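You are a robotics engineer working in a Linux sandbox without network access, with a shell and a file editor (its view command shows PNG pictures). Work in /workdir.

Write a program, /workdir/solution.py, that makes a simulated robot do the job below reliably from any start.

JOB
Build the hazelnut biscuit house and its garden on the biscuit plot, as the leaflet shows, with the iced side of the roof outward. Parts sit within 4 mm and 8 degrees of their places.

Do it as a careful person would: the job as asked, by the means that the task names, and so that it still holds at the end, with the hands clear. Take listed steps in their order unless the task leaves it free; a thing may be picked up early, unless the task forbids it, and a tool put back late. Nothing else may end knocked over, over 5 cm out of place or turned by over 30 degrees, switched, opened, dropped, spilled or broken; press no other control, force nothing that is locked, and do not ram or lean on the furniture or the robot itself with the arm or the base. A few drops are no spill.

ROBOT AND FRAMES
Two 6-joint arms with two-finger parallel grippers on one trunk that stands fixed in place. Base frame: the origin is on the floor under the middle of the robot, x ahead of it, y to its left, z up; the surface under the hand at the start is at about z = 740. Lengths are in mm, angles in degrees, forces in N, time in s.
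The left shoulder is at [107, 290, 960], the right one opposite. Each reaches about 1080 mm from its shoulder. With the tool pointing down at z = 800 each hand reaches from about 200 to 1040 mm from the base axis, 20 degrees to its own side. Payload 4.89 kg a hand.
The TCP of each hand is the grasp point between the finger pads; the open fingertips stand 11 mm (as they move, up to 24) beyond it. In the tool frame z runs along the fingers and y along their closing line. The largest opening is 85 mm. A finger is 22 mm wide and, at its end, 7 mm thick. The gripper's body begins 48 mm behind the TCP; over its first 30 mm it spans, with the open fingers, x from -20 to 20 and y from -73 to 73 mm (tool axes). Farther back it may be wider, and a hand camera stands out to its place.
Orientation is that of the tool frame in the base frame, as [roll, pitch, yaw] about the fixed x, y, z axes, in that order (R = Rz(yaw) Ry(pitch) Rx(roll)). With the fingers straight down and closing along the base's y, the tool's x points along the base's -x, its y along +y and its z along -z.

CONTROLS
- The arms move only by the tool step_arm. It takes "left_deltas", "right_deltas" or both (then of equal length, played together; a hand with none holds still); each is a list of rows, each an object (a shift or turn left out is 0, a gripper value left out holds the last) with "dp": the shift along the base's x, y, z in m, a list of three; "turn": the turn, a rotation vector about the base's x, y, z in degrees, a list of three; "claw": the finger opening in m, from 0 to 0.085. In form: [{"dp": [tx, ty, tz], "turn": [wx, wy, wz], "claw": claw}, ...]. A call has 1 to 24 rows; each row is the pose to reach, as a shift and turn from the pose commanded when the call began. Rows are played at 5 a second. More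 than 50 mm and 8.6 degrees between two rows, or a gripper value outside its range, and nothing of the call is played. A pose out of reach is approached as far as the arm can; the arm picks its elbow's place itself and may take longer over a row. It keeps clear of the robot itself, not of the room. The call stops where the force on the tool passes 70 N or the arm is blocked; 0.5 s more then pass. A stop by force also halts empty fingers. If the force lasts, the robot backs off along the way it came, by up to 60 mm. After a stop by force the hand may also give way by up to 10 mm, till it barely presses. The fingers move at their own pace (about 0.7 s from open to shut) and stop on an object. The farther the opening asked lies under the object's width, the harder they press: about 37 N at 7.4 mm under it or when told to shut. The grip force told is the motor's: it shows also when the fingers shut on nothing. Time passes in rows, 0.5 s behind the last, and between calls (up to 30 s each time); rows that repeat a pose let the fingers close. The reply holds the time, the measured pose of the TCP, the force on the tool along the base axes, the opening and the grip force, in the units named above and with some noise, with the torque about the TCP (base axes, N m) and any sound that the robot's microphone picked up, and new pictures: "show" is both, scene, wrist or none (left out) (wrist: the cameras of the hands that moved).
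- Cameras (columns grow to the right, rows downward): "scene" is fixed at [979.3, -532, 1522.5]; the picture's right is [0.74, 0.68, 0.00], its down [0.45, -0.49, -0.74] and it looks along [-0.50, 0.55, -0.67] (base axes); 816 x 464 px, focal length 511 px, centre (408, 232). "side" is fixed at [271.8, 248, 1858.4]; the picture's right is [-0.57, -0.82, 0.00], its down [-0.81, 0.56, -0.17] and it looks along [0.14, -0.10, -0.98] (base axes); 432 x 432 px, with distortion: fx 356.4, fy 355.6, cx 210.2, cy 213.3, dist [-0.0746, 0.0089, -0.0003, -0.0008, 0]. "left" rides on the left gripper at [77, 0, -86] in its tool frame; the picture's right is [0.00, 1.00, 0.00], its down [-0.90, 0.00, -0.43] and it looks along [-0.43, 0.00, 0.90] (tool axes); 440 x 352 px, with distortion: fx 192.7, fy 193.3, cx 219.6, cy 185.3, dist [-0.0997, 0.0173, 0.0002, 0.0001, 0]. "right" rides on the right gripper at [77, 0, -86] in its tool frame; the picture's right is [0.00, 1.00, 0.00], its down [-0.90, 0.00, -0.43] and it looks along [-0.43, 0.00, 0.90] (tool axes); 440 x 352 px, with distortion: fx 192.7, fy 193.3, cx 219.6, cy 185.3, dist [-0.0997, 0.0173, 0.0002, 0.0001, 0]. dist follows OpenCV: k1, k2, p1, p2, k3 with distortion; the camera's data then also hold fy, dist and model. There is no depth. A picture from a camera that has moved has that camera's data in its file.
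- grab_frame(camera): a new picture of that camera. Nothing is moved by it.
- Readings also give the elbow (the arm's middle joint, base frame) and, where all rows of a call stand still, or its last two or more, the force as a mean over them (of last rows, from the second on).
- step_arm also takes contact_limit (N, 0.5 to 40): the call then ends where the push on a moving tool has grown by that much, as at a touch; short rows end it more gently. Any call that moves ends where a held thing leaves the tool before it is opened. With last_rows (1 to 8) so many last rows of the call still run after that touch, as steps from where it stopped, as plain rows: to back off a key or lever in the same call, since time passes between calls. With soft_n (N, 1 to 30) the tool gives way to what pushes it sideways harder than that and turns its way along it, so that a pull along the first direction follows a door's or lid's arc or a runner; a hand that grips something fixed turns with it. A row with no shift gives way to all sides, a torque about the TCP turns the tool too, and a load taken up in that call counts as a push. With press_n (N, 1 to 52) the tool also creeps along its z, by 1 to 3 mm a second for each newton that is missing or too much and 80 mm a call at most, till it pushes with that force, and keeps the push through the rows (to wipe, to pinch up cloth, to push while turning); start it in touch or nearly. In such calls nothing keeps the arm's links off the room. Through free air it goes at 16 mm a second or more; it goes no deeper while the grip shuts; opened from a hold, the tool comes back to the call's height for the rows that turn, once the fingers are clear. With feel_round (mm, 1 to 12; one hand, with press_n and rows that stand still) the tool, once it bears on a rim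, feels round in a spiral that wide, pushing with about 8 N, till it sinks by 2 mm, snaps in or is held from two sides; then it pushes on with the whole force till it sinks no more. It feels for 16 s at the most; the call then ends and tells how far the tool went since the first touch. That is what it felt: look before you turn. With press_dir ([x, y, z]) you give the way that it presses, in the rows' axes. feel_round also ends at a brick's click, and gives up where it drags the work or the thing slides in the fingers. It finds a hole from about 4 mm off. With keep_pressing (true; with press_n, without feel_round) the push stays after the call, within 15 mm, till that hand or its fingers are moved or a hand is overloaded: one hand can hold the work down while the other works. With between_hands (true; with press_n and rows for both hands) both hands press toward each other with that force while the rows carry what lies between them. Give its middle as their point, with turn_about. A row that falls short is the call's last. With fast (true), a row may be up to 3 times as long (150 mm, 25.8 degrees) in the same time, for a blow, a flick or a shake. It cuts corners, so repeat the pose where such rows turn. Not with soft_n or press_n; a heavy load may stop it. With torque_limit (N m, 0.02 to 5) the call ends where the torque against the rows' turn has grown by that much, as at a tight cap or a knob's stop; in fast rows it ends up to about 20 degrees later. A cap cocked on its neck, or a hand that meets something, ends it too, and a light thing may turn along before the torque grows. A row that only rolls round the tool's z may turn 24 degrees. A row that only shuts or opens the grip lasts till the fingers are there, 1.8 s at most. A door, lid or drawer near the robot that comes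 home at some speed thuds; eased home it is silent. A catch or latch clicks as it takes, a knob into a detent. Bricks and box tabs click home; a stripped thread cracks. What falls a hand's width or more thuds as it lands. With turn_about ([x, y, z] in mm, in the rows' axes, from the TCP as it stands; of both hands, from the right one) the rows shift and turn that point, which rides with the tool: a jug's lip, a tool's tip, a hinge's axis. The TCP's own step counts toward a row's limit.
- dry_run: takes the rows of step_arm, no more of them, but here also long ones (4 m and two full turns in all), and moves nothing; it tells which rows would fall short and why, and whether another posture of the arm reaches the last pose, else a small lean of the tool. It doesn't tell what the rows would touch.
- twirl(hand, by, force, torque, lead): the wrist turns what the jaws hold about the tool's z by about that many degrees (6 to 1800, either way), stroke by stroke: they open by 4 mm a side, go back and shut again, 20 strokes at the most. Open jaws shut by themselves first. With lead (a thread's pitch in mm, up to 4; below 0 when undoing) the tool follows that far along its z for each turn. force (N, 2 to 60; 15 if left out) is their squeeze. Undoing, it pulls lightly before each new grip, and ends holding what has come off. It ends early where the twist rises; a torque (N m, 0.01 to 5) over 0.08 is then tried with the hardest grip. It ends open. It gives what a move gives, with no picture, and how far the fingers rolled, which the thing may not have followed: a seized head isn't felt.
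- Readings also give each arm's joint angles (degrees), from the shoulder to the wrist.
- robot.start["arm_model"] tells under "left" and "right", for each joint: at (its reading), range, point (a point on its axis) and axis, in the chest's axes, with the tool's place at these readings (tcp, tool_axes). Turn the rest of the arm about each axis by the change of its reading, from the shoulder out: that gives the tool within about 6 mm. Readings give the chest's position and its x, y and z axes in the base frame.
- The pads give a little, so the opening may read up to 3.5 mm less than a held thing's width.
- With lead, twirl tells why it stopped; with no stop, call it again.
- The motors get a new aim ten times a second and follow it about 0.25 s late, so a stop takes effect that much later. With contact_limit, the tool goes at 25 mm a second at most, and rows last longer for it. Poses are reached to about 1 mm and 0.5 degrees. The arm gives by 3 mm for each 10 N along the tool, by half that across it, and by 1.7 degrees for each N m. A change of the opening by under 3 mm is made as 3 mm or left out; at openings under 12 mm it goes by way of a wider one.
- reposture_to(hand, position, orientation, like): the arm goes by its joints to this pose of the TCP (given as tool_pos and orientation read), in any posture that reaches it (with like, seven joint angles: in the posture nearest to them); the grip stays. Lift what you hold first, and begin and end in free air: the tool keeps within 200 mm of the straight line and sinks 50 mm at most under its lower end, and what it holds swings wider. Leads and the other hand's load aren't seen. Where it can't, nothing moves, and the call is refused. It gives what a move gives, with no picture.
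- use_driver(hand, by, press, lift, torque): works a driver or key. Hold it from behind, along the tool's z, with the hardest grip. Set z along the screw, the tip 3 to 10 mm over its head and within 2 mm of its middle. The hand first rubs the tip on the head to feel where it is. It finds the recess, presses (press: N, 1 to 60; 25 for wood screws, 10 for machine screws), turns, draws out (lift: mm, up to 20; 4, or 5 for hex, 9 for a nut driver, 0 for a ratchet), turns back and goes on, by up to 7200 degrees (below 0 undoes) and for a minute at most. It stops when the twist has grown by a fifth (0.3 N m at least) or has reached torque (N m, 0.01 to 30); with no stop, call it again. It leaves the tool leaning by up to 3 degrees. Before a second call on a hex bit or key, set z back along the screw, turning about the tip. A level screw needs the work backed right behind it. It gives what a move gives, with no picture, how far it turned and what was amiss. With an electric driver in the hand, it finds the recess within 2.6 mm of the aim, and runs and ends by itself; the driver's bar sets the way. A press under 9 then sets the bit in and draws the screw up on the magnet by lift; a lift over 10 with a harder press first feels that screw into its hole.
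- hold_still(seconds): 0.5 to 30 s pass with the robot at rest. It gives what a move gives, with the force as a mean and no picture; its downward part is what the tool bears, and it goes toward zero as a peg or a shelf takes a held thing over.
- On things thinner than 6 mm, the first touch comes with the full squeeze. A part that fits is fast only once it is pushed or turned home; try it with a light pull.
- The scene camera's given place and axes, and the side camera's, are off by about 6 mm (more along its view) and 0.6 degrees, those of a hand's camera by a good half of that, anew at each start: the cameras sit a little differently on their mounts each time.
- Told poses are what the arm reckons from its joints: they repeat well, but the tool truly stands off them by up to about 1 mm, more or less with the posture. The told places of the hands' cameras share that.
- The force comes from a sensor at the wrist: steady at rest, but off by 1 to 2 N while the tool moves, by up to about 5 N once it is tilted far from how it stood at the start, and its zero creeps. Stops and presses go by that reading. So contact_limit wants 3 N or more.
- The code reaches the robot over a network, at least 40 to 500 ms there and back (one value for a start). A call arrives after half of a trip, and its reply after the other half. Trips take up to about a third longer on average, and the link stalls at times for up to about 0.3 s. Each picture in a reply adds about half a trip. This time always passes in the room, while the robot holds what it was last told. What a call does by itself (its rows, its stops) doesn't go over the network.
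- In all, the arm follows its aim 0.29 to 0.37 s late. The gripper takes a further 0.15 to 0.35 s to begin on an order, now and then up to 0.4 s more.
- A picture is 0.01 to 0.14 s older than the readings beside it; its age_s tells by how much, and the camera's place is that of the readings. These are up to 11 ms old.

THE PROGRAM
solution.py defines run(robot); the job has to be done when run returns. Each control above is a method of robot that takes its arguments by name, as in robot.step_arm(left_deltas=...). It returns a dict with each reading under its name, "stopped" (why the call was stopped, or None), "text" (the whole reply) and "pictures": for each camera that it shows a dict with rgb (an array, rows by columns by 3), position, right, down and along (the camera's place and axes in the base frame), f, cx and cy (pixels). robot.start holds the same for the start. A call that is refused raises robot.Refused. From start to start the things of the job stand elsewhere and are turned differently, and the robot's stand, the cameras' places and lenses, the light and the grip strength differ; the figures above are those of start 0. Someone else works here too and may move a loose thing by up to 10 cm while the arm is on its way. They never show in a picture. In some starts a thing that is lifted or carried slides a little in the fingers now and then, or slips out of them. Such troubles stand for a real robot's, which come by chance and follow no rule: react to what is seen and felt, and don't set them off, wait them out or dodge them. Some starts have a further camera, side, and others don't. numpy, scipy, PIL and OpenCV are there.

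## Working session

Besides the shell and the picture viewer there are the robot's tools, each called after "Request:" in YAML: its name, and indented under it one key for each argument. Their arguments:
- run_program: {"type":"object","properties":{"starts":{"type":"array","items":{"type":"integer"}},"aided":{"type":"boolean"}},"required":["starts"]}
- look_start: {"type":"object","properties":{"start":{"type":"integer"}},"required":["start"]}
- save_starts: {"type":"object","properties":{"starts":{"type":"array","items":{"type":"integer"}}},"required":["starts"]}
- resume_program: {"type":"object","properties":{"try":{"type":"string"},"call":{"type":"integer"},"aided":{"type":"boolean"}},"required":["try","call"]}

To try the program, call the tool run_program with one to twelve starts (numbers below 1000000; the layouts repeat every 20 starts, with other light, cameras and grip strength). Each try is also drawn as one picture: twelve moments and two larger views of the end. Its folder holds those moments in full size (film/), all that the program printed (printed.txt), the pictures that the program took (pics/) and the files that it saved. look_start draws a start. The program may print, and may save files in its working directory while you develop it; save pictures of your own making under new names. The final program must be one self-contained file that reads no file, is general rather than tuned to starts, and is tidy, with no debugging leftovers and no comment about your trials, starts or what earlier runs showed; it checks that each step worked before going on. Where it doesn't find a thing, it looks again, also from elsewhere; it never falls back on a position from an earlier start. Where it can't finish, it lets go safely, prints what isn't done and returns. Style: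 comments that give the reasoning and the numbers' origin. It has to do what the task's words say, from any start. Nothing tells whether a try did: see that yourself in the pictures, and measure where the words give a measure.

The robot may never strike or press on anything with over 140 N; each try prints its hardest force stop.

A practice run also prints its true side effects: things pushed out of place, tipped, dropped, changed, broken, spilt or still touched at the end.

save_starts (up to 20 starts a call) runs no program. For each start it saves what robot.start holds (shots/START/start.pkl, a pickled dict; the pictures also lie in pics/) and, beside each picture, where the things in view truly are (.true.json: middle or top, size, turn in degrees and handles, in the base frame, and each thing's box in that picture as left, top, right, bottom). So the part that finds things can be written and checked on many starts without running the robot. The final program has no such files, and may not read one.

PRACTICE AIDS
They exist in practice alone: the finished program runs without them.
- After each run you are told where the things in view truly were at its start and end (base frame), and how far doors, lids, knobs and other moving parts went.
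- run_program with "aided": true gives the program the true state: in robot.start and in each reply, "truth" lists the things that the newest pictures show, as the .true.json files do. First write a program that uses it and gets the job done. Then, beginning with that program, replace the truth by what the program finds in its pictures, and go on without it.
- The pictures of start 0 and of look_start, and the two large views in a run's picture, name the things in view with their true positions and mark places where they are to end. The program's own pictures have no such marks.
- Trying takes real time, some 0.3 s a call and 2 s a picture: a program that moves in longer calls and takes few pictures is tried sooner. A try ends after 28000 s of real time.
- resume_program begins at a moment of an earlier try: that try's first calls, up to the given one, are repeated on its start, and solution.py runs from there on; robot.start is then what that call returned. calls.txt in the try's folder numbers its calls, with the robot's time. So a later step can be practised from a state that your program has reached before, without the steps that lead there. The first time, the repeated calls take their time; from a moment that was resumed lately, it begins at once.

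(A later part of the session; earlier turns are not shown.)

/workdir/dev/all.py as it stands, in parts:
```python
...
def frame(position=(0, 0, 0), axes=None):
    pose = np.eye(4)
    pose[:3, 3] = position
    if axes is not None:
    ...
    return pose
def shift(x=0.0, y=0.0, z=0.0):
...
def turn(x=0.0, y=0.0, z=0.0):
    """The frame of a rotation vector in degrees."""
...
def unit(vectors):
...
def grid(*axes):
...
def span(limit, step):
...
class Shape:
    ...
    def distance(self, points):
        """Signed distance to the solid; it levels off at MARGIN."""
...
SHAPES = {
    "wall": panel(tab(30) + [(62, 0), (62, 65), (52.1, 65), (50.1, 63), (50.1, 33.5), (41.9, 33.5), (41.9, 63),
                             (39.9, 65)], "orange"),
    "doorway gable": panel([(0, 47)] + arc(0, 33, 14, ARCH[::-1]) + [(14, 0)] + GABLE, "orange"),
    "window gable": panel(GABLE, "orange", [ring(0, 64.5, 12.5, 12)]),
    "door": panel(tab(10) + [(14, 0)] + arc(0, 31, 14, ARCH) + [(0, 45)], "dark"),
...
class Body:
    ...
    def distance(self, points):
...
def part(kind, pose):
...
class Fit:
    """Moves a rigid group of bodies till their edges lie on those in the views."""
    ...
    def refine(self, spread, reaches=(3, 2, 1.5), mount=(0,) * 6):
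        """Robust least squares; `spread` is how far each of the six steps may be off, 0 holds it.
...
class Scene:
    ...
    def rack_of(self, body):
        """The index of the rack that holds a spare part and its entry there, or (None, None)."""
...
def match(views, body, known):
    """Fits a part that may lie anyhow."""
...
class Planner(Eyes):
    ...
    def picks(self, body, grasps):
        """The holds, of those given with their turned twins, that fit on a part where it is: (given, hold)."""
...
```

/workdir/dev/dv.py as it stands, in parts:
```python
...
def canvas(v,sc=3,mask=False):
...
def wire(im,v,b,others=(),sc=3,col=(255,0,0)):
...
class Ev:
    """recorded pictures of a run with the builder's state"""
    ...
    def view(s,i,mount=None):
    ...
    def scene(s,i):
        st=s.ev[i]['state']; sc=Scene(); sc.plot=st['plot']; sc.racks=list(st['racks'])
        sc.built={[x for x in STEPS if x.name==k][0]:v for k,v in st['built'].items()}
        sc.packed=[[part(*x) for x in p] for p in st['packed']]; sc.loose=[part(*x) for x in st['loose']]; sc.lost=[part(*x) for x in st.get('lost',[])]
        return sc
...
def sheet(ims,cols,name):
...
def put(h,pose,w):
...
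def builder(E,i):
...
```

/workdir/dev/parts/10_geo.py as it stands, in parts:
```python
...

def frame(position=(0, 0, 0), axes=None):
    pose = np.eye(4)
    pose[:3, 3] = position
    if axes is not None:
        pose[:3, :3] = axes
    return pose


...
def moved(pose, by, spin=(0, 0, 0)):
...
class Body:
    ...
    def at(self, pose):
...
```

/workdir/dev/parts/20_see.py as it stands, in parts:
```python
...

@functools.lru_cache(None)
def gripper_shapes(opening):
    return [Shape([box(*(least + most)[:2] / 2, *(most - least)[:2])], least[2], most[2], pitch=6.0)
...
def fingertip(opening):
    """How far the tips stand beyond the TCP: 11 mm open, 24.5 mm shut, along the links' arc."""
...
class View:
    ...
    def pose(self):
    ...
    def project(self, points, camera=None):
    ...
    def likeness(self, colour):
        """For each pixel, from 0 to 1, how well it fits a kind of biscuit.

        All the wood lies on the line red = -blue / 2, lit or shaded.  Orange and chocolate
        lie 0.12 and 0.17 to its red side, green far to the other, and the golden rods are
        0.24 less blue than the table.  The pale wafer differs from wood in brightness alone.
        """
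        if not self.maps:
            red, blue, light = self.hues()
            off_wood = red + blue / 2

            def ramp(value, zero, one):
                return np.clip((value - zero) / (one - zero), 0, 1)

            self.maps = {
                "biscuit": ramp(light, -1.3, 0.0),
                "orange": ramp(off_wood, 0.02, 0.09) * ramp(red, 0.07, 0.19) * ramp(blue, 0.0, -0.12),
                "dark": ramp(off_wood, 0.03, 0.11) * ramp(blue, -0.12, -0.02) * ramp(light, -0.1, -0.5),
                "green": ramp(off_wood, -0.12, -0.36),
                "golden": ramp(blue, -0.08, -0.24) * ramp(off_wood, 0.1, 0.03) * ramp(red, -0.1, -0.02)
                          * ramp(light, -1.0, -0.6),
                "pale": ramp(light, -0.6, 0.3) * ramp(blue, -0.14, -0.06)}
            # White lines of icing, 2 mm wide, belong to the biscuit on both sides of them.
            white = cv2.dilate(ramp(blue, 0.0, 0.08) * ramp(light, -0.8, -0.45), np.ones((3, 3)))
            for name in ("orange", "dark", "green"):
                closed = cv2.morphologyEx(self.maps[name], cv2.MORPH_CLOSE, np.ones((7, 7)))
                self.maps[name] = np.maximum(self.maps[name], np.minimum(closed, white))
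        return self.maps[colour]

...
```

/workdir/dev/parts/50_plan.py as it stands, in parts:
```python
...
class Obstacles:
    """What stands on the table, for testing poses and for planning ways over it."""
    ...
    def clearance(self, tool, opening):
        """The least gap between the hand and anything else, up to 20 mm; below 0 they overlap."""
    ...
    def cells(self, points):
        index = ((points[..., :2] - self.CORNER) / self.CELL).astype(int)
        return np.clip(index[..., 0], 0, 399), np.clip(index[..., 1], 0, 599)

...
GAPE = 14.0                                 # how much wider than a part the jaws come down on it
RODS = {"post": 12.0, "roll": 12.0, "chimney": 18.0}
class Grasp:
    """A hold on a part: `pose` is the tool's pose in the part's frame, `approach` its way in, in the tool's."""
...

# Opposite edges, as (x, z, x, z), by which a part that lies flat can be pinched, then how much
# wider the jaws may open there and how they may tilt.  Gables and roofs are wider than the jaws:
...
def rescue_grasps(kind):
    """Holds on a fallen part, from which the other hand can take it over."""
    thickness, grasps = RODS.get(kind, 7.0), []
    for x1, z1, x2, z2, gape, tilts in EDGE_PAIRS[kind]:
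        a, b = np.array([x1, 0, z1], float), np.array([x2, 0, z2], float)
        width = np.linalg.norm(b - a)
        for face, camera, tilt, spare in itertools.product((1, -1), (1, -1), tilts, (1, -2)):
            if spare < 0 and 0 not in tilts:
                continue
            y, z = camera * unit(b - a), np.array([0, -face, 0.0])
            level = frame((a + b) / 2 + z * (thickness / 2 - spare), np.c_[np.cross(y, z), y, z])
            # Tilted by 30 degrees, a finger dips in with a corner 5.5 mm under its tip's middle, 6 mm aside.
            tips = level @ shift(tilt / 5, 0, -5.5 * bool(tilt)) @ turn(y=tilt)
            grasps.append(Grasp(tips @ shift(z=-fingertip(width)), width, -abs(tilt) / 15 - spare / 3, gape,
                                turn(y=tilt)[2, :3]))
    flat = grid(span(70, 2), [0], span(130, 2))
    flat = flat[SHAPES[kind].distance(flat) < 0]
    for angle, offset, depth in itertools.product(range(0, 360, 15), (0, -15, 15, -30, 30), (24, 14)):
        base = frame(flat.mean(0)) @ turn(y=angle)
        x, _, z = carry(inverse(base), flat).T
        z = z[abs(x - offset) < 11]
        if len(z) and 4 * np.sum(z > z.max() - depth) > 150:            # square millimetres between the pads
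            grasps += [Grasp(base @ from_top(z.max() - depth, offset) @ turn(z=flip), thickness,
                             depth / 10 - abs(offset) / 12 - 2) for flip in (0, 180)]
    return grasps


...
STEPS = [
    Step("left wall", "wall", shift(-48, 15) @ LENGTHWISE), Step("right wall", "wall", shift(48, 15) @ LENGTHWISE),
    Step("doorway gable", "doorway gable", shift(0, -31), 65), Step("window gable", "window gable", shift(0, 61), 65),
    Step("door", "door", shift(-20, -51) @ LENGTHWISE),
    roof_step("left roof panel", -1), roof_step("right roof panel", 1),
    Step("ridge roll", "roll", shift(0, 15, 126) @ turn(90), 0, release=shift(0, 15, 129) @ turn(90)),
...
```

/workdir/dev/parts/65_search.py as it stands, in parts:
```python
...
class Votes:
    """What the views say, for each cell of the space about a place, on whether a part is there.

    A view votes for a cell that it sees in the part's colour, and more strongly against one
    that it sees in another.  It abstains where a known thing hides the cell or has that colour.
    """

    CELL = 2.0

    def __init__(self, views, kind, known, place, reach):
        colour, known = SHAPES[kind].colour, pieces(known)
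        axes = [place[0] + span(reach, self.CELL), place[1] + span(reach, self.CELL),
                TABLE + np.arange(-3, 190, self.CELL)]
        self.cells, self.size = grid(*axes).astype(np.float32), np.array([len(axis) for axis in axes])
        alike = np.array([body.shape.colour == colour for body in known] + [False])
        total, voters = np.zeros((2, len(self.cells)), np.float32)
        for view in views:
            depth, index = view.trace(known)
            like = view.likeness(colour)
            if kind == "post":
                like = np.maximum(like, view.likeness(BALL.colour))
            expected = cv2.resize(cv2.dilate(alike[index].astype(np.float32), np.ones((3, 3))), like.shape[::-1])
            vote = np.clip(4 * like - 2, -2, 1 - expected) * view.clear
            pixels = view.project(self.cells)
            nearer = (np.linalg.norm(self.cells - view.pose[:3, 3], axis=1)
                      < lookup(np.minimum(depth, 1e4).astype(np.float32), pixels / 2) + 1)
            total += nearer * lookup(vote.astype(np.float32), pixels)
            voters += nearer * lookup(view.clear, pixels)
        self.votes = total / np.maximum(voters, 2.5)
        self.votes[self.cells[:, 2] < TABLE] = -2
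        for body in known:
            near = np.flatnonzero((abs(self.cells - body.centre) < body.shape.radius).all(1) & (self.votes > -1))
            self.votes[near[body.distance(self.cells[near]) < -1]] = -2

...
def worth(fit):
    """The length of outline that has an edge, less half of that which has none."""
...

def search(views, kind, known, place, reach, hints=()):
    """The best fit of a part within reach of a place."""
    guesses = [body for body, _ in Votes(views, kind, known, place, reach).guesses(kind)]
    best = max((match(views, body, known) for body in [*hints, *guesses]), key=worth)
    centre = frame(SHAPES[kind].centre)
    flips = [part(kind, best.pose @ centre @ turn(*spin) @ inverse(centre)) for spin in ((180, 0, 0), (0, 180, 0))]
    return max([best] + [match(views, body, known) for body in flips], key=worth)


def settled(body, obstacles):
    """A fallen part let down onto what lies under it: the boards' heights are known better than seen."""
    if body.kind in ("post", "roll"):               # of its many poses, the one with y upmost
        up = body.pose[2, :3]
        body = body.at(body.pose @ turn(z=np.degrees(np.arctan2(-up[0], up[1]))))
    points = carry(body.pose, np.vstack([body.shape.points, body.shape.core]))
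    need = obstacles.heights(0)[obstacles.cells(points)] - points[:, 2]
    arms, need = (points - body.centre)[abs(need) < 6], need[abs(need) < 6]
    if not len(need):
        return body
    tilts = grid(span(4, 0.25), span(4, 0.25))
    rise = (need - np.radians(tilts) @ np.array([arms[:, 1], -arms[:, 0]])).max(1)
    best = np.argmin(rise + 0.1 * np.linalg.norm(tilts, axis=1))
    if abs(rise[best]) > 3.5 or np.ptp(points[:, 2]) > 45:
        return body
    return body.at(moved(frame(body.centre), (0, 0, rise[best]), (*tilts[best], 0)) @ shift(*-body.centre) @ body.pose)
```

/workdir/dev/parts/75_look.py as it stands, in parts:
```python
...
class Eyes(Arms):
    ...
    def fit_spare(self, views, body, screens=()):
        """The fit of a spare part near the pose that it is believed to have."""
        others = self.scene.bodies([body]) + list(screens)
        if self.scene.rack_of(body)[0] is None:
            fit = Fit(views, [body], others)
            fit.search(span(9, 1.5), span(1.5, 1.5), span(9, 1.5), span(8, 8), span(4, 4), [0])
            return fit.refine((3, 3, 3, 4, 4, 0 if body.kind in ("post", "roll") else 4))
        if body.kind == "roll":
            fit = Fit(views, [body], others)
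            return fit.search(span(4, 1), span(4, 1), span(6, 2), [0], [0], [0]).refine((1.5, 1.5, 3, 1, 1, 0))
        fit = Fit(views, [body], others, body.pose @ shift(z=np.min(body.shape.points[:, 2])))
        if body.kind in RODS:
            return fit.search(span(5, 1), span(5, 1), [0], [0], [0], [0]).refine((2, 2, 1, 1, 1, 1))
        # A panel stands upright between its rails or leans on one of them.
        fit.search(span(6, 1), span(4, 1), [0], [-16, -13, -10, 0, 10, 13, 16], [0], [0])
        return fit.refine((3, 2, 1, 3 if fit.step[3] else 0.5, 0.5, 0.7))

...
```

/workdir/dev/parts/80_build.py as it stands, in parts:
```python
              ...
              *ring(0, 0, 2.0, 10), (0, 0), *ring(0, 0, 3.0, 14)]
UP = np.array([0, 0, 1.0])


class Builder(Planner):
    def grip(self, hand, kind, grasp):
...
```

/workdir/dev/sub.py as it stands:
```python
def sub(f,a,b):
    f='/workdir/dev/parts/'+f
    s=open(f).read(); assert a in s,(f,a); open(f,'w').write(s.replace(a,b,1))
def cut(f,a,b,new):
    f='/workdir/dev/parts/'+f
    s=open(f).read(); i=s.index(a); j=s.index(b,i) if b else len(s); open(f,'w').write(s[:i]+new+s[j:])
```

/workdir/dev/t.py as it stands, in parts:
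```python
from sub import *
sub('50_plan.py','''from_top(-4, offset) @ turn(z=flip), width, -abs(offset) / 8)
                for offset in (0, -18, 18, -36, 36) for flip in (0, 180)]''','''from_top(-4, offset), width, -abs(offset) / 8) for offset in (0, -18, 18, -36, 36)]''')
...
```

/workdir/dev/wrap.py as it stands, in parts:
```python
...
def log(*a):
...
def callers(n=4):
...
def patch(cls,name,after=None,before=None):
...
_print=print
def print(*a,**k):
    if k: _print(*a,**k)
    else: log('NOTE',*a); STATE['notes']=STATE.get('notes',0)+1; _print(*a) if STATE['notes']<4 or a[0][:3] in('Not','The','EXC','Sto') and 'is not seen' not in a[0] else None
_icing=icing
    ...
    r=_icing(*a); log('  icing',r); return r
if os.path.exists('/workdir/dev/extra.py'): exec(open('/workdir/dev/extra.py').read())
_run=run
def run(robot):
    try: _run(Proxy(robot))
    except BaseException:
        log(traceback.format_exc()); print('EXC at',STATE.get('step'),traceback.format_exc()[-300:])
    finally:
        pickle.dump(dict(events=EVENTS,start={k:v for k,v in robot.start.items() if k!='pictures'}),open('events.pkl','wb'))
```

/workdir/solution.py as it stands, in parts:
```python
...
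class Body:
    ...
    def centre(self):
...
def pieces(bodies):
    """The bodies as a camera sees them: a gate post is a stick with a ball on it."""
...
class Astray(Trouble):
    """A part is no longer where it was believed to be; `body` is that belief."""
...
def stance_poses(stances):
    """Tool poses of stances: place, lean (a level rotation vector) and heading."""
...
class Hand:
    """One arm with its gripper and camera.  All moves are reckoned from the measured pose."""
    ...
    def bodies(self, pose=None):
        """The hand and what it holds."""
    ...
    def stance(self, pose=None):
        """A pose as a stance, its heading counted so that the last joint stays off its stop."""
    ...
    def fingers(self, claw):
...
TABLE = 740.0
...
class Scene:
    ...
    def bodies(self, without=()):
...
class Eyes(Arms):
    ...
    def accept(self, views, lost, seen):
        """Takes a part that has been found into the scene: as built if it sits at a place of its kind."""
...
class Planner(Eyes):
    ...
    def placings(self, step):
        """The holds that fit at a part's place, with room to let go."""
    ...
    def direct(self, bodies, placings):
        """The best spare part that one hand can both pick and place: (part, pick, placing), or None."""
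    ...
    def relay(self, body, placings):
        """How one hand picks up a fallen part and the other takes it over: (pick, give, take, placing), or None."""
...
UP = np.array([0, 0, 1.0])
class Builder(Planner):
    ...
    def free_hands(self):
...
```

View /workdir/v/a.png

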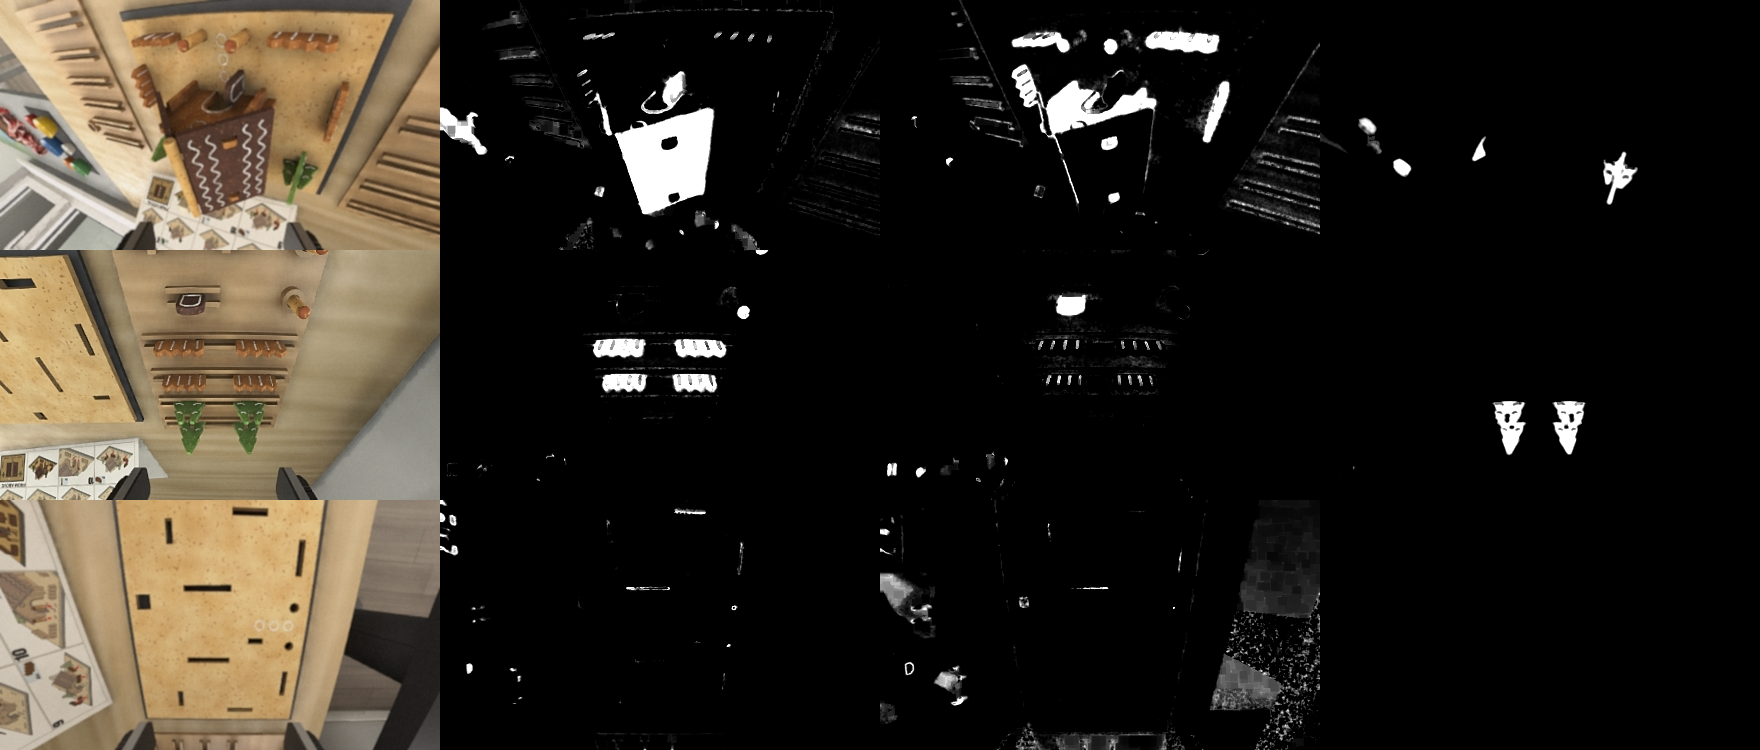

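```bash
cd /workdir/runs; grep -il "dent\|crush\|broke" */printed.txt */calls.txt 2>/dev/null | head; cat 021_start3/printed.txt | head -5; sed -n '87p;124p' 021_start3/calls.txt | cut -c1-300; grep -h "grip/fingers" 018_*/log.txt | sed -E 's/.* w ([0-9.]+) ([0-9.]+).*/\1 \2/' | awk '$1<9{printf "%s|%.0f ",$1,$2}'; echo; grep -n "under" 018_start0/solution.py | head; grep -h -A3 "grip/fingers" 021_start13/log.txt | sed -E 's/.* w ([0-9.]+) ([0-9.]+).*/\1 \2/' | awk '$1<9 && NF==2{printf "%s|%.0f ",$1,$2} /--/{printf "; "}'
```

```text
Door: the door slipped out of the fingers.
Door: no hold fits on the door.
Door: no hold fits on the door.
Not done: door, left roof panel, right roof panel, ridge roll, chimney, left fir foot, right fir foot, left fir crown, right fir crown, left side fence, right side fence, left front fence, right front fence, left gate post, right gate post.
87 211.2 s step_arm
124 306.2 s step_arm
6.8|2 6.8|4 6.8|4 6.8|6 6.8|4 6.8|3 6.8|0 6.8|3 6.8|4 6.8|4 6.8|5 6.8|3 6.8|2 6.8|3 6.8|3 6.8|3 6.8|2 6.8|2 6.8|2 6.8|3 6.8|2 6.8|1 6.8|2 6.8|19 7.2|0 6.8|2 6.8|2 6.8|19 6.8|1 6.8|1 6.8|2 6.8|18 6.8|1 6.8|1 6.8|2 6.8|18 6.8|2 6.8|4 6.8|4 6.8|6 6.8|4 7.1|0 6.8|2 6.8|4 6.8|5 6.8|4 6.8|4 6.8|5 6.8|3 6.8|3 6.8|3 6.9|1 6.9|2 6.9|2 6.9|2 6.9|17 6.9|2 6.9|2 6.9|2 6.9|2 6.9|17 6.9|2 6.9|2 6.9|2 6.9|18 7.2|0 7.2|1 6.9|2 6.9|18 6.9|0 6.9|2 6.9|2 6.9|18 6.9|16 7.1|0 6.8|2 6.8|5 6.8|6 7.1|0 6.8|3 6.8|4 6.8|2 6.8|4 6.8|2 6.8|4 6.7|3 6.7|4 6.7|5 6.7|3 6.7|5 6.7|2 6.7|3 6.9|5 6.9|6 7.2|0 7.2|2 6.9|4 6.9|4 7.2|0 6.9|3 6.9|2 6.9|4 6.7|1 6.7|2 6.7|3 6.7|4 6.7|4 6.7|4 6.7|3 6.7|2 6.7|3 6.7|2 6.7|2 6.7|2 6.7|2 6.7|16 7.2|0 7.2|2 6.8|3 6.8|3 6.8|4 6.8|3 6.8|5 6.8|1 6.8|2 6.8|4 
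414:        # Points crowd on foreshortened edges; under 3 pixels apart they tell the same.
643:TURN_SPEED = 40.0       # degrees a second, just under the 8.6 that a row may turn
1034:    The last one has no room for a finger under its top edge.  It is set on the pegs with
6.8|4 6.8|4 6.8|4 ; 6.8|5 6.8|4 6.8|4 ; 6.8|5 6.8|5 6.8|5 ; 6.8|28 6.8|28 6.8|28 ; 6.8|28 6.8|28 6.8|28 ; 6.8|5 6.8|5 6.8|6 ; 6.8|4 6.8|4 6.8|4 ; ; ; 6.8|6 6.8|6 6.8|6 ; 6.8|28 6.8|28 6.8|29 6.8|29 ; 6.8|6 6.8|6 6.8|6 ; 6.4|27 6.4|27 6.4|28 ; 6.8|27 6.8|27 6.8|27 ; 6.8|28 6.8|27 6.8|28 6.8|28 ; 6.8|28 6.8|27 6.8|28 ; 6.8|27 6.8|28 6.8|27 ; ; 
```

```bash
cd /workdir/runs; grep -n -A18 "def grip(" 018_start0/solution.py; for d in 018_*; do echo -n "$d: "; grep -h "grip/fingers" $d/log.txt | sed -E 's/.* w ([0-9.]+) ([0-9.]+).*/\1 \2/' | awk '$1<9{printf "%s|%.0f ",$1,$2}'; echo; done; for d in 019* 020*; do echo $d; head -c 1500 $d/printed.txt; done
```

```text
1357:    def grip(self, hand, width):
1358-        """Closes the jaws a little more at each try, till they hold the part lightly."""
1359-        for claw in width - np.array([0.8, 0.9, 1.0, 1.3, 1.7, 2.2, 2.2, 2.8]):
1360-            hand.fingers(claw)
1361-            if 2.5 < hand.squeeze < 24:
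1362-                return width - 3.5 < hand.opening < width + 1.5
1363-            hand.fingers(width + GAPE)
1364-        return False
1365-
1366-    def pick(self, hand, body, grasp, pick):
1367-        scene, gape = self.scene, grasp.width + GAPE
1368-        fit = self.fit_spare(self.close_views(hand, pick, gape), body)
1369-        if fit.support < 0.25:
1370-            raise Trouble(f"the {body.kind} is not where it was")
1371-        seen, pick = body.at(fit.pose), fit.change() @ pick
1372-        held = carry(inverse(pick) @ seen.pose, body.shape.points)
1373-        self.travel(hand, pick @ shift(z=held[:, 2].min() - SHUT_TIP - 8), gape)
1374-        if not hand.feel((pick, 20), limit=5):
1375-            hand.straight(hand.pose @ shift(z=-40))
018_start0: 6.8|2 6.8|4 6.8|4 6.8|6 6.8|4 6.8|3 6.8|0 6.8|3 
018_start1: 6.8|4 6.8|4 6.8|5 6.8|3 6.8|2 6.8|3 6.8|3 
018_start11: 6.8|3 6.8|2 6.8|2 6.8|2 6.8|3 6.8|2 6.8|1 6.8|2 6.8|19 7.2|0 6.8|2 6.8|2 6.8|19 6.8|1 6.8|1 6.8|2 6.8|18 6.8|1 6.8|1 6.8|2 6.8|18 
018_start12: 6.8|2 6.8|4 6.8|4 6.8|6 6.8|4 7.1|0 6.8|2 6.8|4 6.8|5 
018_start13: 6.8|4 6.8|4 6.8|5 6.8|3 6.8|3 6.8|3 
018_start2: 6.9|1 6.9|2 6.9|2 6.9|2 6.9|17 6.9|2 6.9|2 6.9|2 6.9|2 6.9|17 6.9|2 6.9|2 6.9|2 6.9|18 7.2|0 7.2|1 6.9|2 6.9|18 6.9|0 6.9|2 6.9|2 6.9|18 6.9|16 
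018_start3: 7.1|0 6.8|2 6.8|5 6.8|6 7.1|0 6.8|3 6.8|4 6.8|2 6.8|4 6.8|2 6.8|4 
018_start4: 6.7|3 6.7|4 6.7|5 6.7|3 6.7|5 6.7|2 6.7|3 
018_start5: 6.9|5 6.9|6 7.2|0 7.2|2 6.9|4 6.9|4 7.2|0 6.9|3 6.9|2 6.9|4 
018_start6: 6.7|1 6.7|2 6.7|3 6.7|4 6.7|4 6.7|4 6.7|3 6.7|2 6.7|3 
018_start7: 6.7|2 6.7|2 6.7|2 6.7|2 6.7|16 
018_start9: 7.2|0 7.2|2 6.8|3 6.8|3 6.8|4 6.8|3 6.8|5 6.8|1 6.8|2 6.8|4 
019_start7
lifted [('biscuit wall', [380.0, -462.0, 786.0], -72.0, 1), ('biscuit wall', [428.0, -446.0, 785.0], -72.0, 0)]
[372.1, -436.9, 833.1] 7.2 5.5 [1.0, -0.8, 0.3]
0 [('biscuit wall', [372.0, -439.0, 788.0], -73.0, 1), ('biscuit wall', [428.0, -446.0, 785.0], -72.0, 0)]
[364.3, -413.8, 832.6] 7.5 6.4 [1.9, -0.9, 0.1]
1 [('biscuit wall', [365.0, -417.0, 788.0], -74.0, 4), ('biscuit wall', [428.0, -445.0, 785.0], -72.0, 0)]
[356.3, -389.7, 832.8] 8.1 6.9 [2.6, -1.3, 0.1]
2 [('biscuit wall', [358.0, -395.0, 788.0], -75.0, 8), ('biscuit wall', [427.0, -444.0, 785.0], -73.0, 0)]
[348.1, -365.5, 832.6] 8.1 6.3 [2.3, -1.1, 0.9]
3 [('biscuit wall', [350.0, -373.0, 787.0], -78.0, 12), ('biscuit wall', [421.0, -438.0, 785.0], -74.0, 0)]
020_start2
{'stopped': None, 'text': 'left hand would fall short: row 5, 6 (row 5: the arm would meet the other arm; short by 23.0 mm and 3.0 degrees; no clear posture reaches the last pose from here; it does with the tool turned by [11.0, -7.0, 7.0] degrees about the base axes)', 'left hand would fall short': 'row 5, 6 (row 5: the arm would meet the other arm; short by 23.0 mm and 3.0 degrees; no clear posture reaches the last pose from here; it does with the tool turned by [11.0, -7.0, 7.0] degrees about the base axes)'}
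{'stopped': None, 'text': 'every row is in reach', 'every row is in reach': ''}
clock: 376.7
left_tool_pos: [444.7, -25.5, 999.3]
left_orientation: [-158.4, 26.0, -124.6]
left_force: [1.4, 1.2, -0.7]
left_ft_torque: [-0.09, 0.06, -0.06]
left_gripper_width: 85.2
left_gripper_force: 0.1
left_joint angles: [47.4, 12.7, 0.0, 108.7, 139.2, 118.6, 93.2]
left_elbow: [118.0, 346.9, 1375.0]
left hand out of reach, approached as far as the arm can: row 18 (row 18: the arm would meet the other arm; short by 15.0 mm and 2.0 degrees)
right_tool_pos: [621.6, -100.0, 896.1]
right_orientation: [135.1, 0.3, -0.4]
right_force: [0.5, -1.4, 0.1]
right_ft_torque: [0.23, 0.05, -0.03]
right_gripper_width: 6.9
right_gripper_force: 15.9
right_joint angles: [30.7, 42.7, 0.0, 71.1, 86.4, 127.0, -139.6]
right_elbow: [304.1, -267.0, 1272.0]
left joints allow a turn about the tool's z of: [260.0, -80.0]
chest position: [-0.1, 0.1, 960.0]
chest axes: [[1.0, -0.0001, 0.0], [0.0001, 1.0, 0.0], [0.0
```

```bash
cd /workdir/dev; python3 - <<'E'
from sub import *
sub('20_see.py','''            white = cv2.dilate(ramp(blue, 0.0, 0.08) * ramp(light, -0.8, -0.45), np.ones((3, 3)))
''','''            white = cv2.dilate(ramp(blue, 0.0, 0.08) * ramp(light, -0.8, -0.45), np.ones((3, 3)))
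            white = np.maximum(white, ramp(abs(off_wood), 0.04, 0.08))
''')
cut('50_plan.py','# Opposite edges, as','@functools.lru_cache(None)\ndef rescue','''# Opposite edges, as (x, z, x, z), by which a part that lies flat can be pinched.  Gables and roofs
# are wider than the jaws: they are taken by a peg, or with a finger in the doorway, or with
# its corner in the window or the peg holes.
EDGE_PAIRS = {
    "wall": [(x, -9 * (x < 30), x, 65) for x in (0, 17, 46)],
    "doorway gable": [(14, 16, 64, 16), (0, 41.7, 0, 120), (49.8, 88.6, 39.6, 98.8), (44.8, 83.6, 34.6, 93.8)],
    "window gable": [(0, 0, 0, 54.5), (0, 74.5, 0, 120), (7, 71.5, 27.8, 92.2), (49.8, 88.6, 39.6, 98.8),
                     (44.8, 83.6, 34.6, 93.8)],
    "roof": [(-41.6, 0, 41.6, 0), (50.4, 0, 68, 0)],
    "door": [(-14, z, 14, z) for z in (8, 18, 28)] + [(0, -9, 0, 45)],
    "foot": [(-26, 1.5, 26, 1.5), (0, -9, 0, 46), (-21, 21.5, 21, 21.5)],
    "crown": [(-26, 1.5, 26, 1.5), (0, 0, 0, 76), (-21.5, 22, 21.5, 22), (-15, 46, 15, 46)],
    "fence": [(-30, 12, 30, 12), (0, -9, 0, 32), (15, -9, 15, 32)],
    "post": [(-6, z, 6, z) for z in (-3, 2, 20, 38)],
    "roll": [(-6, z, 6, z) for z in (-50, -25, 25, 50)],
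    "chimney": [(-9, z, 9, z) for z in (56, 35, 5)]}


''')
cut('50_plan.py','    thickness, grasps = RODS.get(kind, 7.0), []','    for angle, offset, depth in','''    thickness, grasps = RODS.get(kind, 7.0), []
    flat = grid(span(70, 2), [0], span(130, 2))
    flat = flat[SHAPES[kind].distance(flat) < 0]
    alone = Obstacles([part(kind, np.eye(4))], -1e4, np.zeros((1, 3)))
    for x1, z1, x2, z2 in EDGE_PAIRS[kind]:
        a, b = np.array([x1, 0, z1], float), np.array([x2, 0, z2], float)
        width = np.linalg.norm(b - a)
        lever = np.linalg.norm(np.cross(unit(b - a), flat.mean(0) - a)) * len(flat) / 2400    # 1 for a gable
        for face, camera, tilt, spare in itertools.product((1, -1), (1, -1), (0, -30, 30), (1, -2)):
            y, z = camera * unit(b - a), np.array([0, -face, 0.0])
            level = frame((a + b) / 2 + z * (thickness / 2 - spare), np.c_[np.cross(y, z), y, z])
            # Tilted by 30 degrees, a finger dips in with a corner 5.5 mm under its tip's middle, 6 mm aside.
            tool = level @ shift(tilt / 5, 0, -5.5 * bool(tilt)) @ turn(y=tilt) @ shift(z=-fingertip(width))
            gapes = [gape for gape in (GAPE, 10, 6.5, 1.8) if width + gape <= 85
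                     and alone.clearance(tool, width + gape) > min(gape / 2 - 1, 1.5)]
            if gapes:
                merit = -abs(tilt) / 15 - spare / 3 - lever / 12 - 8 / gapes[0]
                grasps.append(Grasp(tool, width, merit, gapes[0], turn(y=tilt)[2, :3]))
''')
E
python3 - <<'E'
from dv import *
for k in SHAPES:
    t=time.time(); G=rescue_grasps(k); c=collections.Counter((round(g.width,1),round(g.open-g.width,1),round(np.degrees(np.arcsin(g.approach[0]))),round(g.merit,1)) for g in G if g.width!=RODS.get(k,7) or g.approach[0] or abs(g.pose[1,2])>.5)
    print(k,len(G),'%.1fs'%(time.time()-t),sorted(set((a,b,abs(c_)) for a,b,c_,m in c)), min(m for *_,m in c),max(m for *_,m in c))
E
```

```text
wall 488 0.4s [(np.float64(65.0), np.float64(14.0), 0), (np.float64(65.0), np.float64(14.0), 30), (np.float64(74.0), np.float64(10.0), 0), (np.float64(74.0), np.float64(10.0), 30)] -6.0 -0.1
doorway gable 458 0.6s [(np.float64(14.4), np.float64(1.8), 30), (np.float64(14.4), np.float64(14.0), 0), (np.float64(14.4), np.float64(14.0), 30), (np.float64(50.0), np.float64(14.0), 0), (np.float64(50.0), np.float64(14.0), 30), (np.float64(78.3), np.float64(1.8), 0), (np.float64(78.3), np.float64(6.5), 30)] -10.7 -2.6
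window gable 462 0.8s [(np.float64(14.4), np.float64(1.8), 30), (np.float64(14.4), np.float64(14.0), 0), (np.float64(14.4), np.float64(14.0), 30), (np.float64(45.5), np.float64(10.0), 30), (np.float64(45.5), np.float64(14.0), 30), (np.float64(54.5), np.float64(10.0), 30), (np.float64(54.5), np.float64(14.0), 30)] -11.3 -2.1
door 352 0.5s [(np.float64(28.0), np.float64(14.0), 0), (np.float64(28.0), np.float64(14.0), 30), (np.float64(54.0), np.float64(14.0), 0), (np.float64(54.0), np.float64(14.0), 30)] -3.0 0.1
roof 448 0.2s [(np.float64(17.6), np.float64(1.8), 30), (np.float64(83.2), np.float64(1.8), 30)] -6.8 -6.8
foot 318 0.4s [(np.float64(42.0), np.float64(14.0), 0), (np.float64(42.0), np.float64(14.0), 30), (np.float64(52.0), np.float64(14.0), 0), (np.float64(52.0), np.float64(14.0), 30), (np.float64(55.0), np.float64(14.0), 0), (np.float64(55.0), np.float64(14.0), 30)] -3.1 0.1
crown 434 0.5s [(np.float64(30.0), np.float64(14.0), 0), (np.float64(30.0), np.float64(14.0), 30), (np.float64(43.0), np.float64(14.0), 0), (np.float64(43.0), np.float64(14.0), 30), (np.float64(52.0), np.float64(14.0), 0), (np.float64(52.0), np.float64(14.0), 30), (np.float64(76.0), np.float64(6.5), 0), (np.float64(76.0), np.float64(6.5), 30)] -3.6 -0.1
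fence 380 0.4s [(np.float64(41.0), np.float64(14.0), 0), (np.float64(41.0), np.float64(14.0), 30), (np.float64(60.0), np.float64(14.0), 0), (np.float64(60.0), np.float64(14.0), 30)] -3.2 0.1
post 304 0.6s [(np.float64(12.0), np.float64(14.0), 0), (np.float64(12.0), np.float64(14.0), 30)] -3.0 0.1
roll 408 0.8s [(np.float64(12.0), np.float64(14.0), 0), (np.float64(12.0), np.float64(14.0), 30)] -3.6 -0.2
chimney 392 0.4s [(np.float64(18.0), np.float64(14.0), 0), (np.float64(18.0), np.float64(14.0), 30)] -3.9 0.1
```

```bash
cd /workdir/dev; python3 - <<'E'
from sub import *
sub('50_plan.py','''[(0, 0, 0, 54.5), (0, 74.5, 0, 120), (7, 71.5, 27.8, 92.2), (49.8, 88.6, 39.6, 98.8),
                     (44.8, 83.6, 34.6, 93.8)],''','''[(0, 0, 0, 54.5), (0, 74.5, 0, 120), (49.8, 88.6, 39.6, 98.8), (44.8, 83.6, 34.6, 93.8)],''')
sub('65_search.py','''    CELL = 2.0

    def __init__(self, views, kind, known, place, reach):
        colour, known = SHAPES[kind].colour, pieces(known)
        axes = [place[0] + span(reach, self.CELL), place[1] + span(reach, self.CELL),
                TABLE + np.arange(-3, 190, self.CELL)]''','''    def __init__(self, views, kind, known, place, reach):
        colour, known, self.cell = SHAPES[kind].colour, pieces(known), reach / 50
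        axes = [place[0] + span(reach, self.cell), place[1] + span(reach, self.cell),
                TABLE + np.arange(0.5 - self.cell, 180, self.cell)]''')
sub('65_search.py','/ self.CELL).astype','/ self.cell).astype')
E
cat > extra.py <<'E'
# simulated drops
DROP_P=0.75; FIRST=0
_rng=np.random.default_rng(int.from_bytes(os.urandom(4),'little')); SCHED={'t':None,'done':set()}
def _plan_drop(b,step):
    SCHED['t']=None
    if step.name not in SCHED['done']:
        SCHED['done'].add(step.name)
        if _rng.random()<DROP_P: SCHED['t']=_rng.uniform(0.6,7.0)
patch(Builder,'build',before=_plan_drop)
_follow=Hand.follow
def follow(self,poses,claw=None,**options):
    if self.load is None or SCHED['t'] is None or 'let_go' in callers(5): return _follow(self,poses,claw,**options)
    t=len(poses)*.2*(0.4 if options else 1)
    if t<SCHED['t']:
        SCHED['t']-=t; return _follow(self,poses,claw,**options)
    k=int(SCHED['t']/t*len(poses)); SCHED['t']=None; w=self.opening
    if k>20:
        if not _follow(self,poses[:k-4],claw,**options): return False
        poses=poses[k-4:]; k=4
    rows=self.rows(poses[:k+3]); key=self.side+'_deltas'
    for r in rows[key][max(k-1,0):]: r['claw']=min(w+4,85)/1000
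    log('NOTE SIMULATED DROP',callers(4),k,len(poses))
    self.readings.update(self.robot.step_arm(**rows,**options))
    body,self.load=self.held,None
    self.fingers(w+5)
    raise Astray(f"the {body.kind} slipped out of the fingers", body)
Hand.follow=follow
NEEDS={'wall':('doorway gable','window gable','roof','roll'),'doorway gable':('roof','roll'),'window gable':('roof','roll'),'roof':('roll',),'foot':('crown',)}
_work=Builder.work
def work(b):
    for _ in range(6):
        _work(b); s=b.scene
        todo=[x for x in STEPS if x not in s.built]
        if not todo: return
        log('NOTE GIVEN UP',todo[0].name); STATE.setdefault('given',[]).append(todo[0].name)
        for x in todo:
            if x is todo[0] or x.kind in NEEDS.get(todo[0].kind,()): STEPS.remove(x)
        for x in s.loose: x.kind='junk '+x.kind if 'junk' not in x.kind else x.kind
        s.lost.clear(); SCHED['t']=None
        try: b.free_hands()
        except Trouble: pass
        s.lost.clear()
Builder.work=work
E
python3 - <<'E'
s=open('/workdir/dev/wrap.py').read()
a=s.index("if os.path.exists('/workdir/dev/extra.py')"); b=s.index('_run=run')
s=s[:a]+'''TRUE={'wall':'biscuit wall','roof':'roof panel','foot':'fir tree foot','crown':'fir tree crown','post':'gate post','fence':'biscuit fence'}
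def _accepted(r,b,views,lost,seen):
    t=[np.array(x['centre'])-seen.centre for x in STATE.get('truth') or [] if x['name']==TRUE.get(seen.kind,seen.kind)]
    log('NOTE found',seen.kind,seen.centre.round(),'up',seen.pose[2,:3].round(2),'err',min(t,key=np.linalg.norm).round(1) if t else None,'pictures to',len(EVENTS)-1)
patch(Eyes,'accept',after=_accepted)
patch(Planner,'relay',after=lambda r,b,*a:log('NOTE relay',r and (r[0].hand.side,round(r[0].grasp.width,1),r[0].grasp.approach.round(1),r[1].tool[:3,3].round())))
#EXTRA
'''+s[b:]
s=s.replace("    finally:\n","    finally:\n        if STATE.get('given'): _print('given up',STATE['given'])\n")
s=s.replace("if STATE['notes']<4 or","if STATE['notes']<1 or")
open('/workdir/dev/wrap.py','w').write(s)
E
cat > mk.sh <<'E'
#!/bin/bash
# mk.sh dev [extra file]: program + logging wrapper ; mk.sh : the program alone
cd /workdir/dev
if [ "$1" = dev ]; then (cat parts/*.py; sed "/^#EXTRA/r ${2:-/dev/null}" wrap.py) > ../solution.py; else cat parts/*.py > ../solution.py; fi
python3 -m py_compile ../solution.py && wc -l ../solution.py
E
sed -i "s/sc.loose=\[part(\*x) for x in st\['loose'\]\]/sc.loose=[Body(x[0],SHAPES[x[0].replace('junk ','')],x[1]) for x in st['loose']]/" dv.py
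python3 - <<'E'
from dv import *
E=Ev('021_start3'); n=len(E.ev)
b=builder(E,n-1)
views=[E.view(i) for i in range(42,n)]
t=time.time()
fit=search(views,'door',b.scene.bodies(),b.scene.lost[0].centre,100,[b.scene.lost[0]]); print(time.time()-t,fit.support,fit.seen)
b.accept(views,b.scene.lost[0],part('door',fit.pose)); body=b.scene.loose[0]; print(body.pose)
for h in b.hands: put(h,stance_poses([350, 430 * h.sign, TABLE + 360, 0, 0, 0])[0],85)
step=STEPS[4]; t=time.time(); pl=b.placings(step); print(len(pl),time.time()-t,b.direct([body],pl))
t=time.time(); r=b.relay(body,pl); print(time.time()-t)
for h in r: print(h.hand.side,h.grasp.width,h.hand.stance(h.tool))
E
```

```text
12.253050804138184 0.844009700244096 329.1766453345935
[[  0.96  -0.24  -0.11 390.12]
 [ -0.11   0.04  -0.99  95.56]
 [  0.24   0.97   0.01 745.36]
 [  0.     0.     0.     1.  ]]
16 0.4191875457763672 None
2.1525237560272217Traceback (most recent call last):
  File "<stdin>", line 11, in <module>
TypeError: 'NoneType' object is not iterable
```

```bash
cd /workdir/dev; cat >> dv.py <<'E'
def crops(views,body,known,sc=3,half=None,wires=True):
    ims=[]
    for v in views:
        im=canvas(v,sc)
        if wires:
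            for p in pieces([body]): wire(im,v,p,known,sc)
        h=half or int(sc*(body.shape.radius+12)*v.focal[0]/np.linalg.norm(body.centre-v.pose[:3,3]))
        c=((v.project(body.centre)+.5)*sc); 
        ims.append(cv2.resize(cv2.getRectSubPix(im,(2*h,2*h),(float(c[0]),float(c[1]))),(250,250),interpolation=cv2.INTER_AREA))
    return ims
E
python3 - <<'E'
from dv import *
E=Ev('021_start3'); n=len(E.ev)
b=builder(E,n-1)
views=[E.view(i) for i in range(42,n)]; known=b.scene.bodies()
T=np.array([[0.96,-0.24,-0.11,390.12],[-0.11,0.04,-0.99,95.56],[0.24,0.97,0.01,745.36],[0,0,0,1]]); T[:3,:3]=Rotation.from_matrix(T[:3,:3]).as_matrix()
f=match(views,part('door',T),known); print(f.pose,f.support,f.seen)
T2=shift(389.5,95.5,743.5)@turn(z=-6.3)@turn(90)
g=Fit(views,[part('door',T2)],known).refine((4,0,4,0,6,0),(4,3,2,1.5)); print(g.pose,g.support,g.seen)
g2=match(views,part('door',g.pose),known); print(g2.pose,g2.support,g2.seen)
sheet(crops(views[5:],part('door',f.pose),known,5)+crops(views[5:],part('door',g.pose),known,5),5,'a')
E
```

```text
[[  0.97  -0.23  -0.11 390.15]
 [ -0.11   0.04  -0.99  95.56]
 [  0.23   0.97   0.01 745.23]
 [  0.     0.     0.     1.  ]] 0.8475702633500466 329.5784950486526
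[[  0.99   0.    -0.11 389.97]
 [ -0.11   0.    -0.99  95.63]
 [  0.     1.     0.   743.5 ]
 [  0.     0.     0.     1.  ]] 0.8999199651967794 325.94333920991085
[[  0.99   0.06  -0.11 390.17]
 [ -0.11   0.    -0.99  95.63]
 [ -0.06   1.     0.01 743.67]
 [  0.     0.     0.     1.  ]] 0.9254359148763622 308.91051074286725
```

View /workdir/v/a.png

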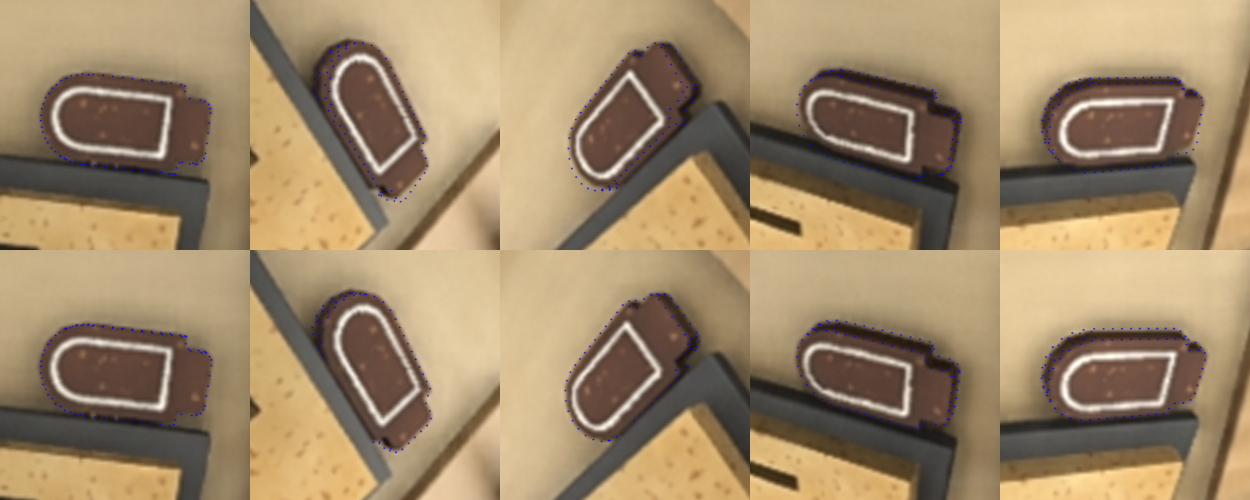

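```bash
cd /workdir/dev; python3 - <<'E'
from sub import *
cut('65_search.py','def search(','def settled','''def turned_about_centre(body, spin):
    return body.at(shift(*body.centre) @ turn(*spin) @ shift(*-body.centre) @ body.pose)


def search(views, kind, known, place, reach, hints=()):
    """The best fit of a part within reach of a place."""
    guesses = [body for body, _ in Votes(views, kind, known, place, reach).guesses(kind)]
    best = max((match(views, body, known) for body in [*hints, *guesses]), key=worth)
    found = part(kind, best.pose)
    flips = [turned_about_centre(found, angle * found.pose[:3, axis]) for axis, angle in ((0, 0), (0, 180), (1, 180))]
    best = max((match(views, body, known) for body in flips), key=worth)
    # An outline tells little of a slight tilt, and most fallen parts lie flat.
    flat = Fit(views, [laid_flat(part(kind, best.pose))], known, frame(part(kind, best.pose).centre))
    flat.refine((4, 4, 4, 0, 0, 6), (4, 3, 2, 1.5))
    return flat if worth(flat) > 0.95 * worth(best) else best


def laid_flat(body):
    """The part turned the shortest way onto a face, or a rod onto its side."""
    up = body.pose[2, :3]
    if body.kind in ("post", "roll"):
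        face = unit(up * (1, 1, 0))
    else:
        face = np.sign(up) * np.eye(3)[0 if body.kind == "chimney" and abs(up[0]) > abs(up[1]) else 1]
    axis = np.cross(body.pose[:3, :3] @ face, UP)
    return turned_about_centre(body, unit(axis) * np.degrees(np.arctan2(np.linalg.norm(axis), face @ up)))


''')
sub('65_search.py','''    return body.at(moved(frame(body.centre), (0, 0, rise[best]), (*tilts[best], 0)) @ shift(*-body.centre) @ body.pose)''',
'''    return body.at(shift(z=rise[best]) @ turned_about_centre(body, (*tilts[best], 0)).pose)''')
sub('80_build.py','UP = np.array([0, 0, 1.0])\n','')
sub('10_geo.py','''def frame(position''','''UP = np.array([0, 0, 1.0])


def frame(position''')
sub('75_look.py','''        if self.scene.rack_of(body)[0] is None:
            fit = Fit(views, [body], others)
''','''        if body in self.scene.loose:                # at most it has been nudged along the table
            fit = Fit(views, [body], others, frame(body.centre))
            return fit.search(span(6, 1), span(6, 1), [0], [0], [0], span(6, 3)).refine((3, 3, 0.7, 0.5, 0.5, 3))
        if screens:                                 # it is in the other hand
            fit = Fit(views, [body], others)
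''')
E
python3 - <<'E'
from dv import *
E=Ev('021_start3'); n=len(E.ev)
b=builder(E,n-1)
views=[E.view(i) for i in range(42,n)]
t=time.time()
fit=search(views,'door',b.scene.bodies(),b.scene.lost[0].centre,100,[b.scene.lost[0]]); print(time.time()-t,fit.support,fit.seen)
b.accept(views,b.scene.lost[0],part('door',fit.pose)); body=b.scene.loose[0]; print(body.pose)
for h in b.hands: put(h,stance_poses([350, 430 * h.sign, TABLE + 360, 0, 0, 0])[0],85)
step=STEPS[4]; t=time.time(); pl=b.placings(step); print(len(pl),time.time()-t,b.direct([body],pl))
print([(p.hand.side[0],round(p.merit,1)) for p in pl])
pk=b.picks(body,rescue_grasps('door')); print(len(pk),collections.Counter((p.hand.side[0],p.grasp.width,round(p.grasp.approach[0],1)) for _,p in pk))
t=time.time(); r=b.relay(body,pl); print(time.time()-t)
for h in r: print(h.hand.side,h.grasp.width,h.hand.stance(h.tool))
E
```

```text
12.480242729187012 0.8998721795150681 326.8744317722517
[[  0.99  -0.    -0.11 390.13]
 [ -0.11   0.    -0.99  95.65]
 [ -0.     1.    -0.   744.07]
 [  0.     0.     0.     1.  ]]
16 0.42507028579711914 None
[('r', np.float64(-0.5)), ('l', np.float64(-0.5)), ('r', np.float64(-1.5)), ('l', np.float64(-1.5)), ('r', np.float64(-1.6)), ('l', np.float64(-1.6)), ('r', np.float64(-2.5)), ('l', np.float64(-2.5)), ('r', np.float64(-2.6)), ('l', np.float64(-2.6)), ('r', np.float64(-3.6)), ('l', np.float64(-3.6)), ('r', np.float64(-3.6)), ('l', np.float64(-3.6)), ('r', np.float64(-4.6)), ('l', np.float64(-4.6))]
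24 Counter({('r', np.float64(54.0), np.float64(0.0)): 4, ('l', np.float64(54.0), np.float64(0.0)): 4, ('r', np.float64(54.0), np.float64(0.5)): 4, ('l', np.float64(54.0), np.float64(0.5)): 4, ('r', np.float64(54.0), np.float64(-0.5)): 4, ('l', np.float64(54.0), np.float64(-0.5)): 4})
1.964620590209961Traceback (most recent call last):
  File "<stdin>", line 13, in <module>
TypeError: 'NoneType' object is not iterable
```

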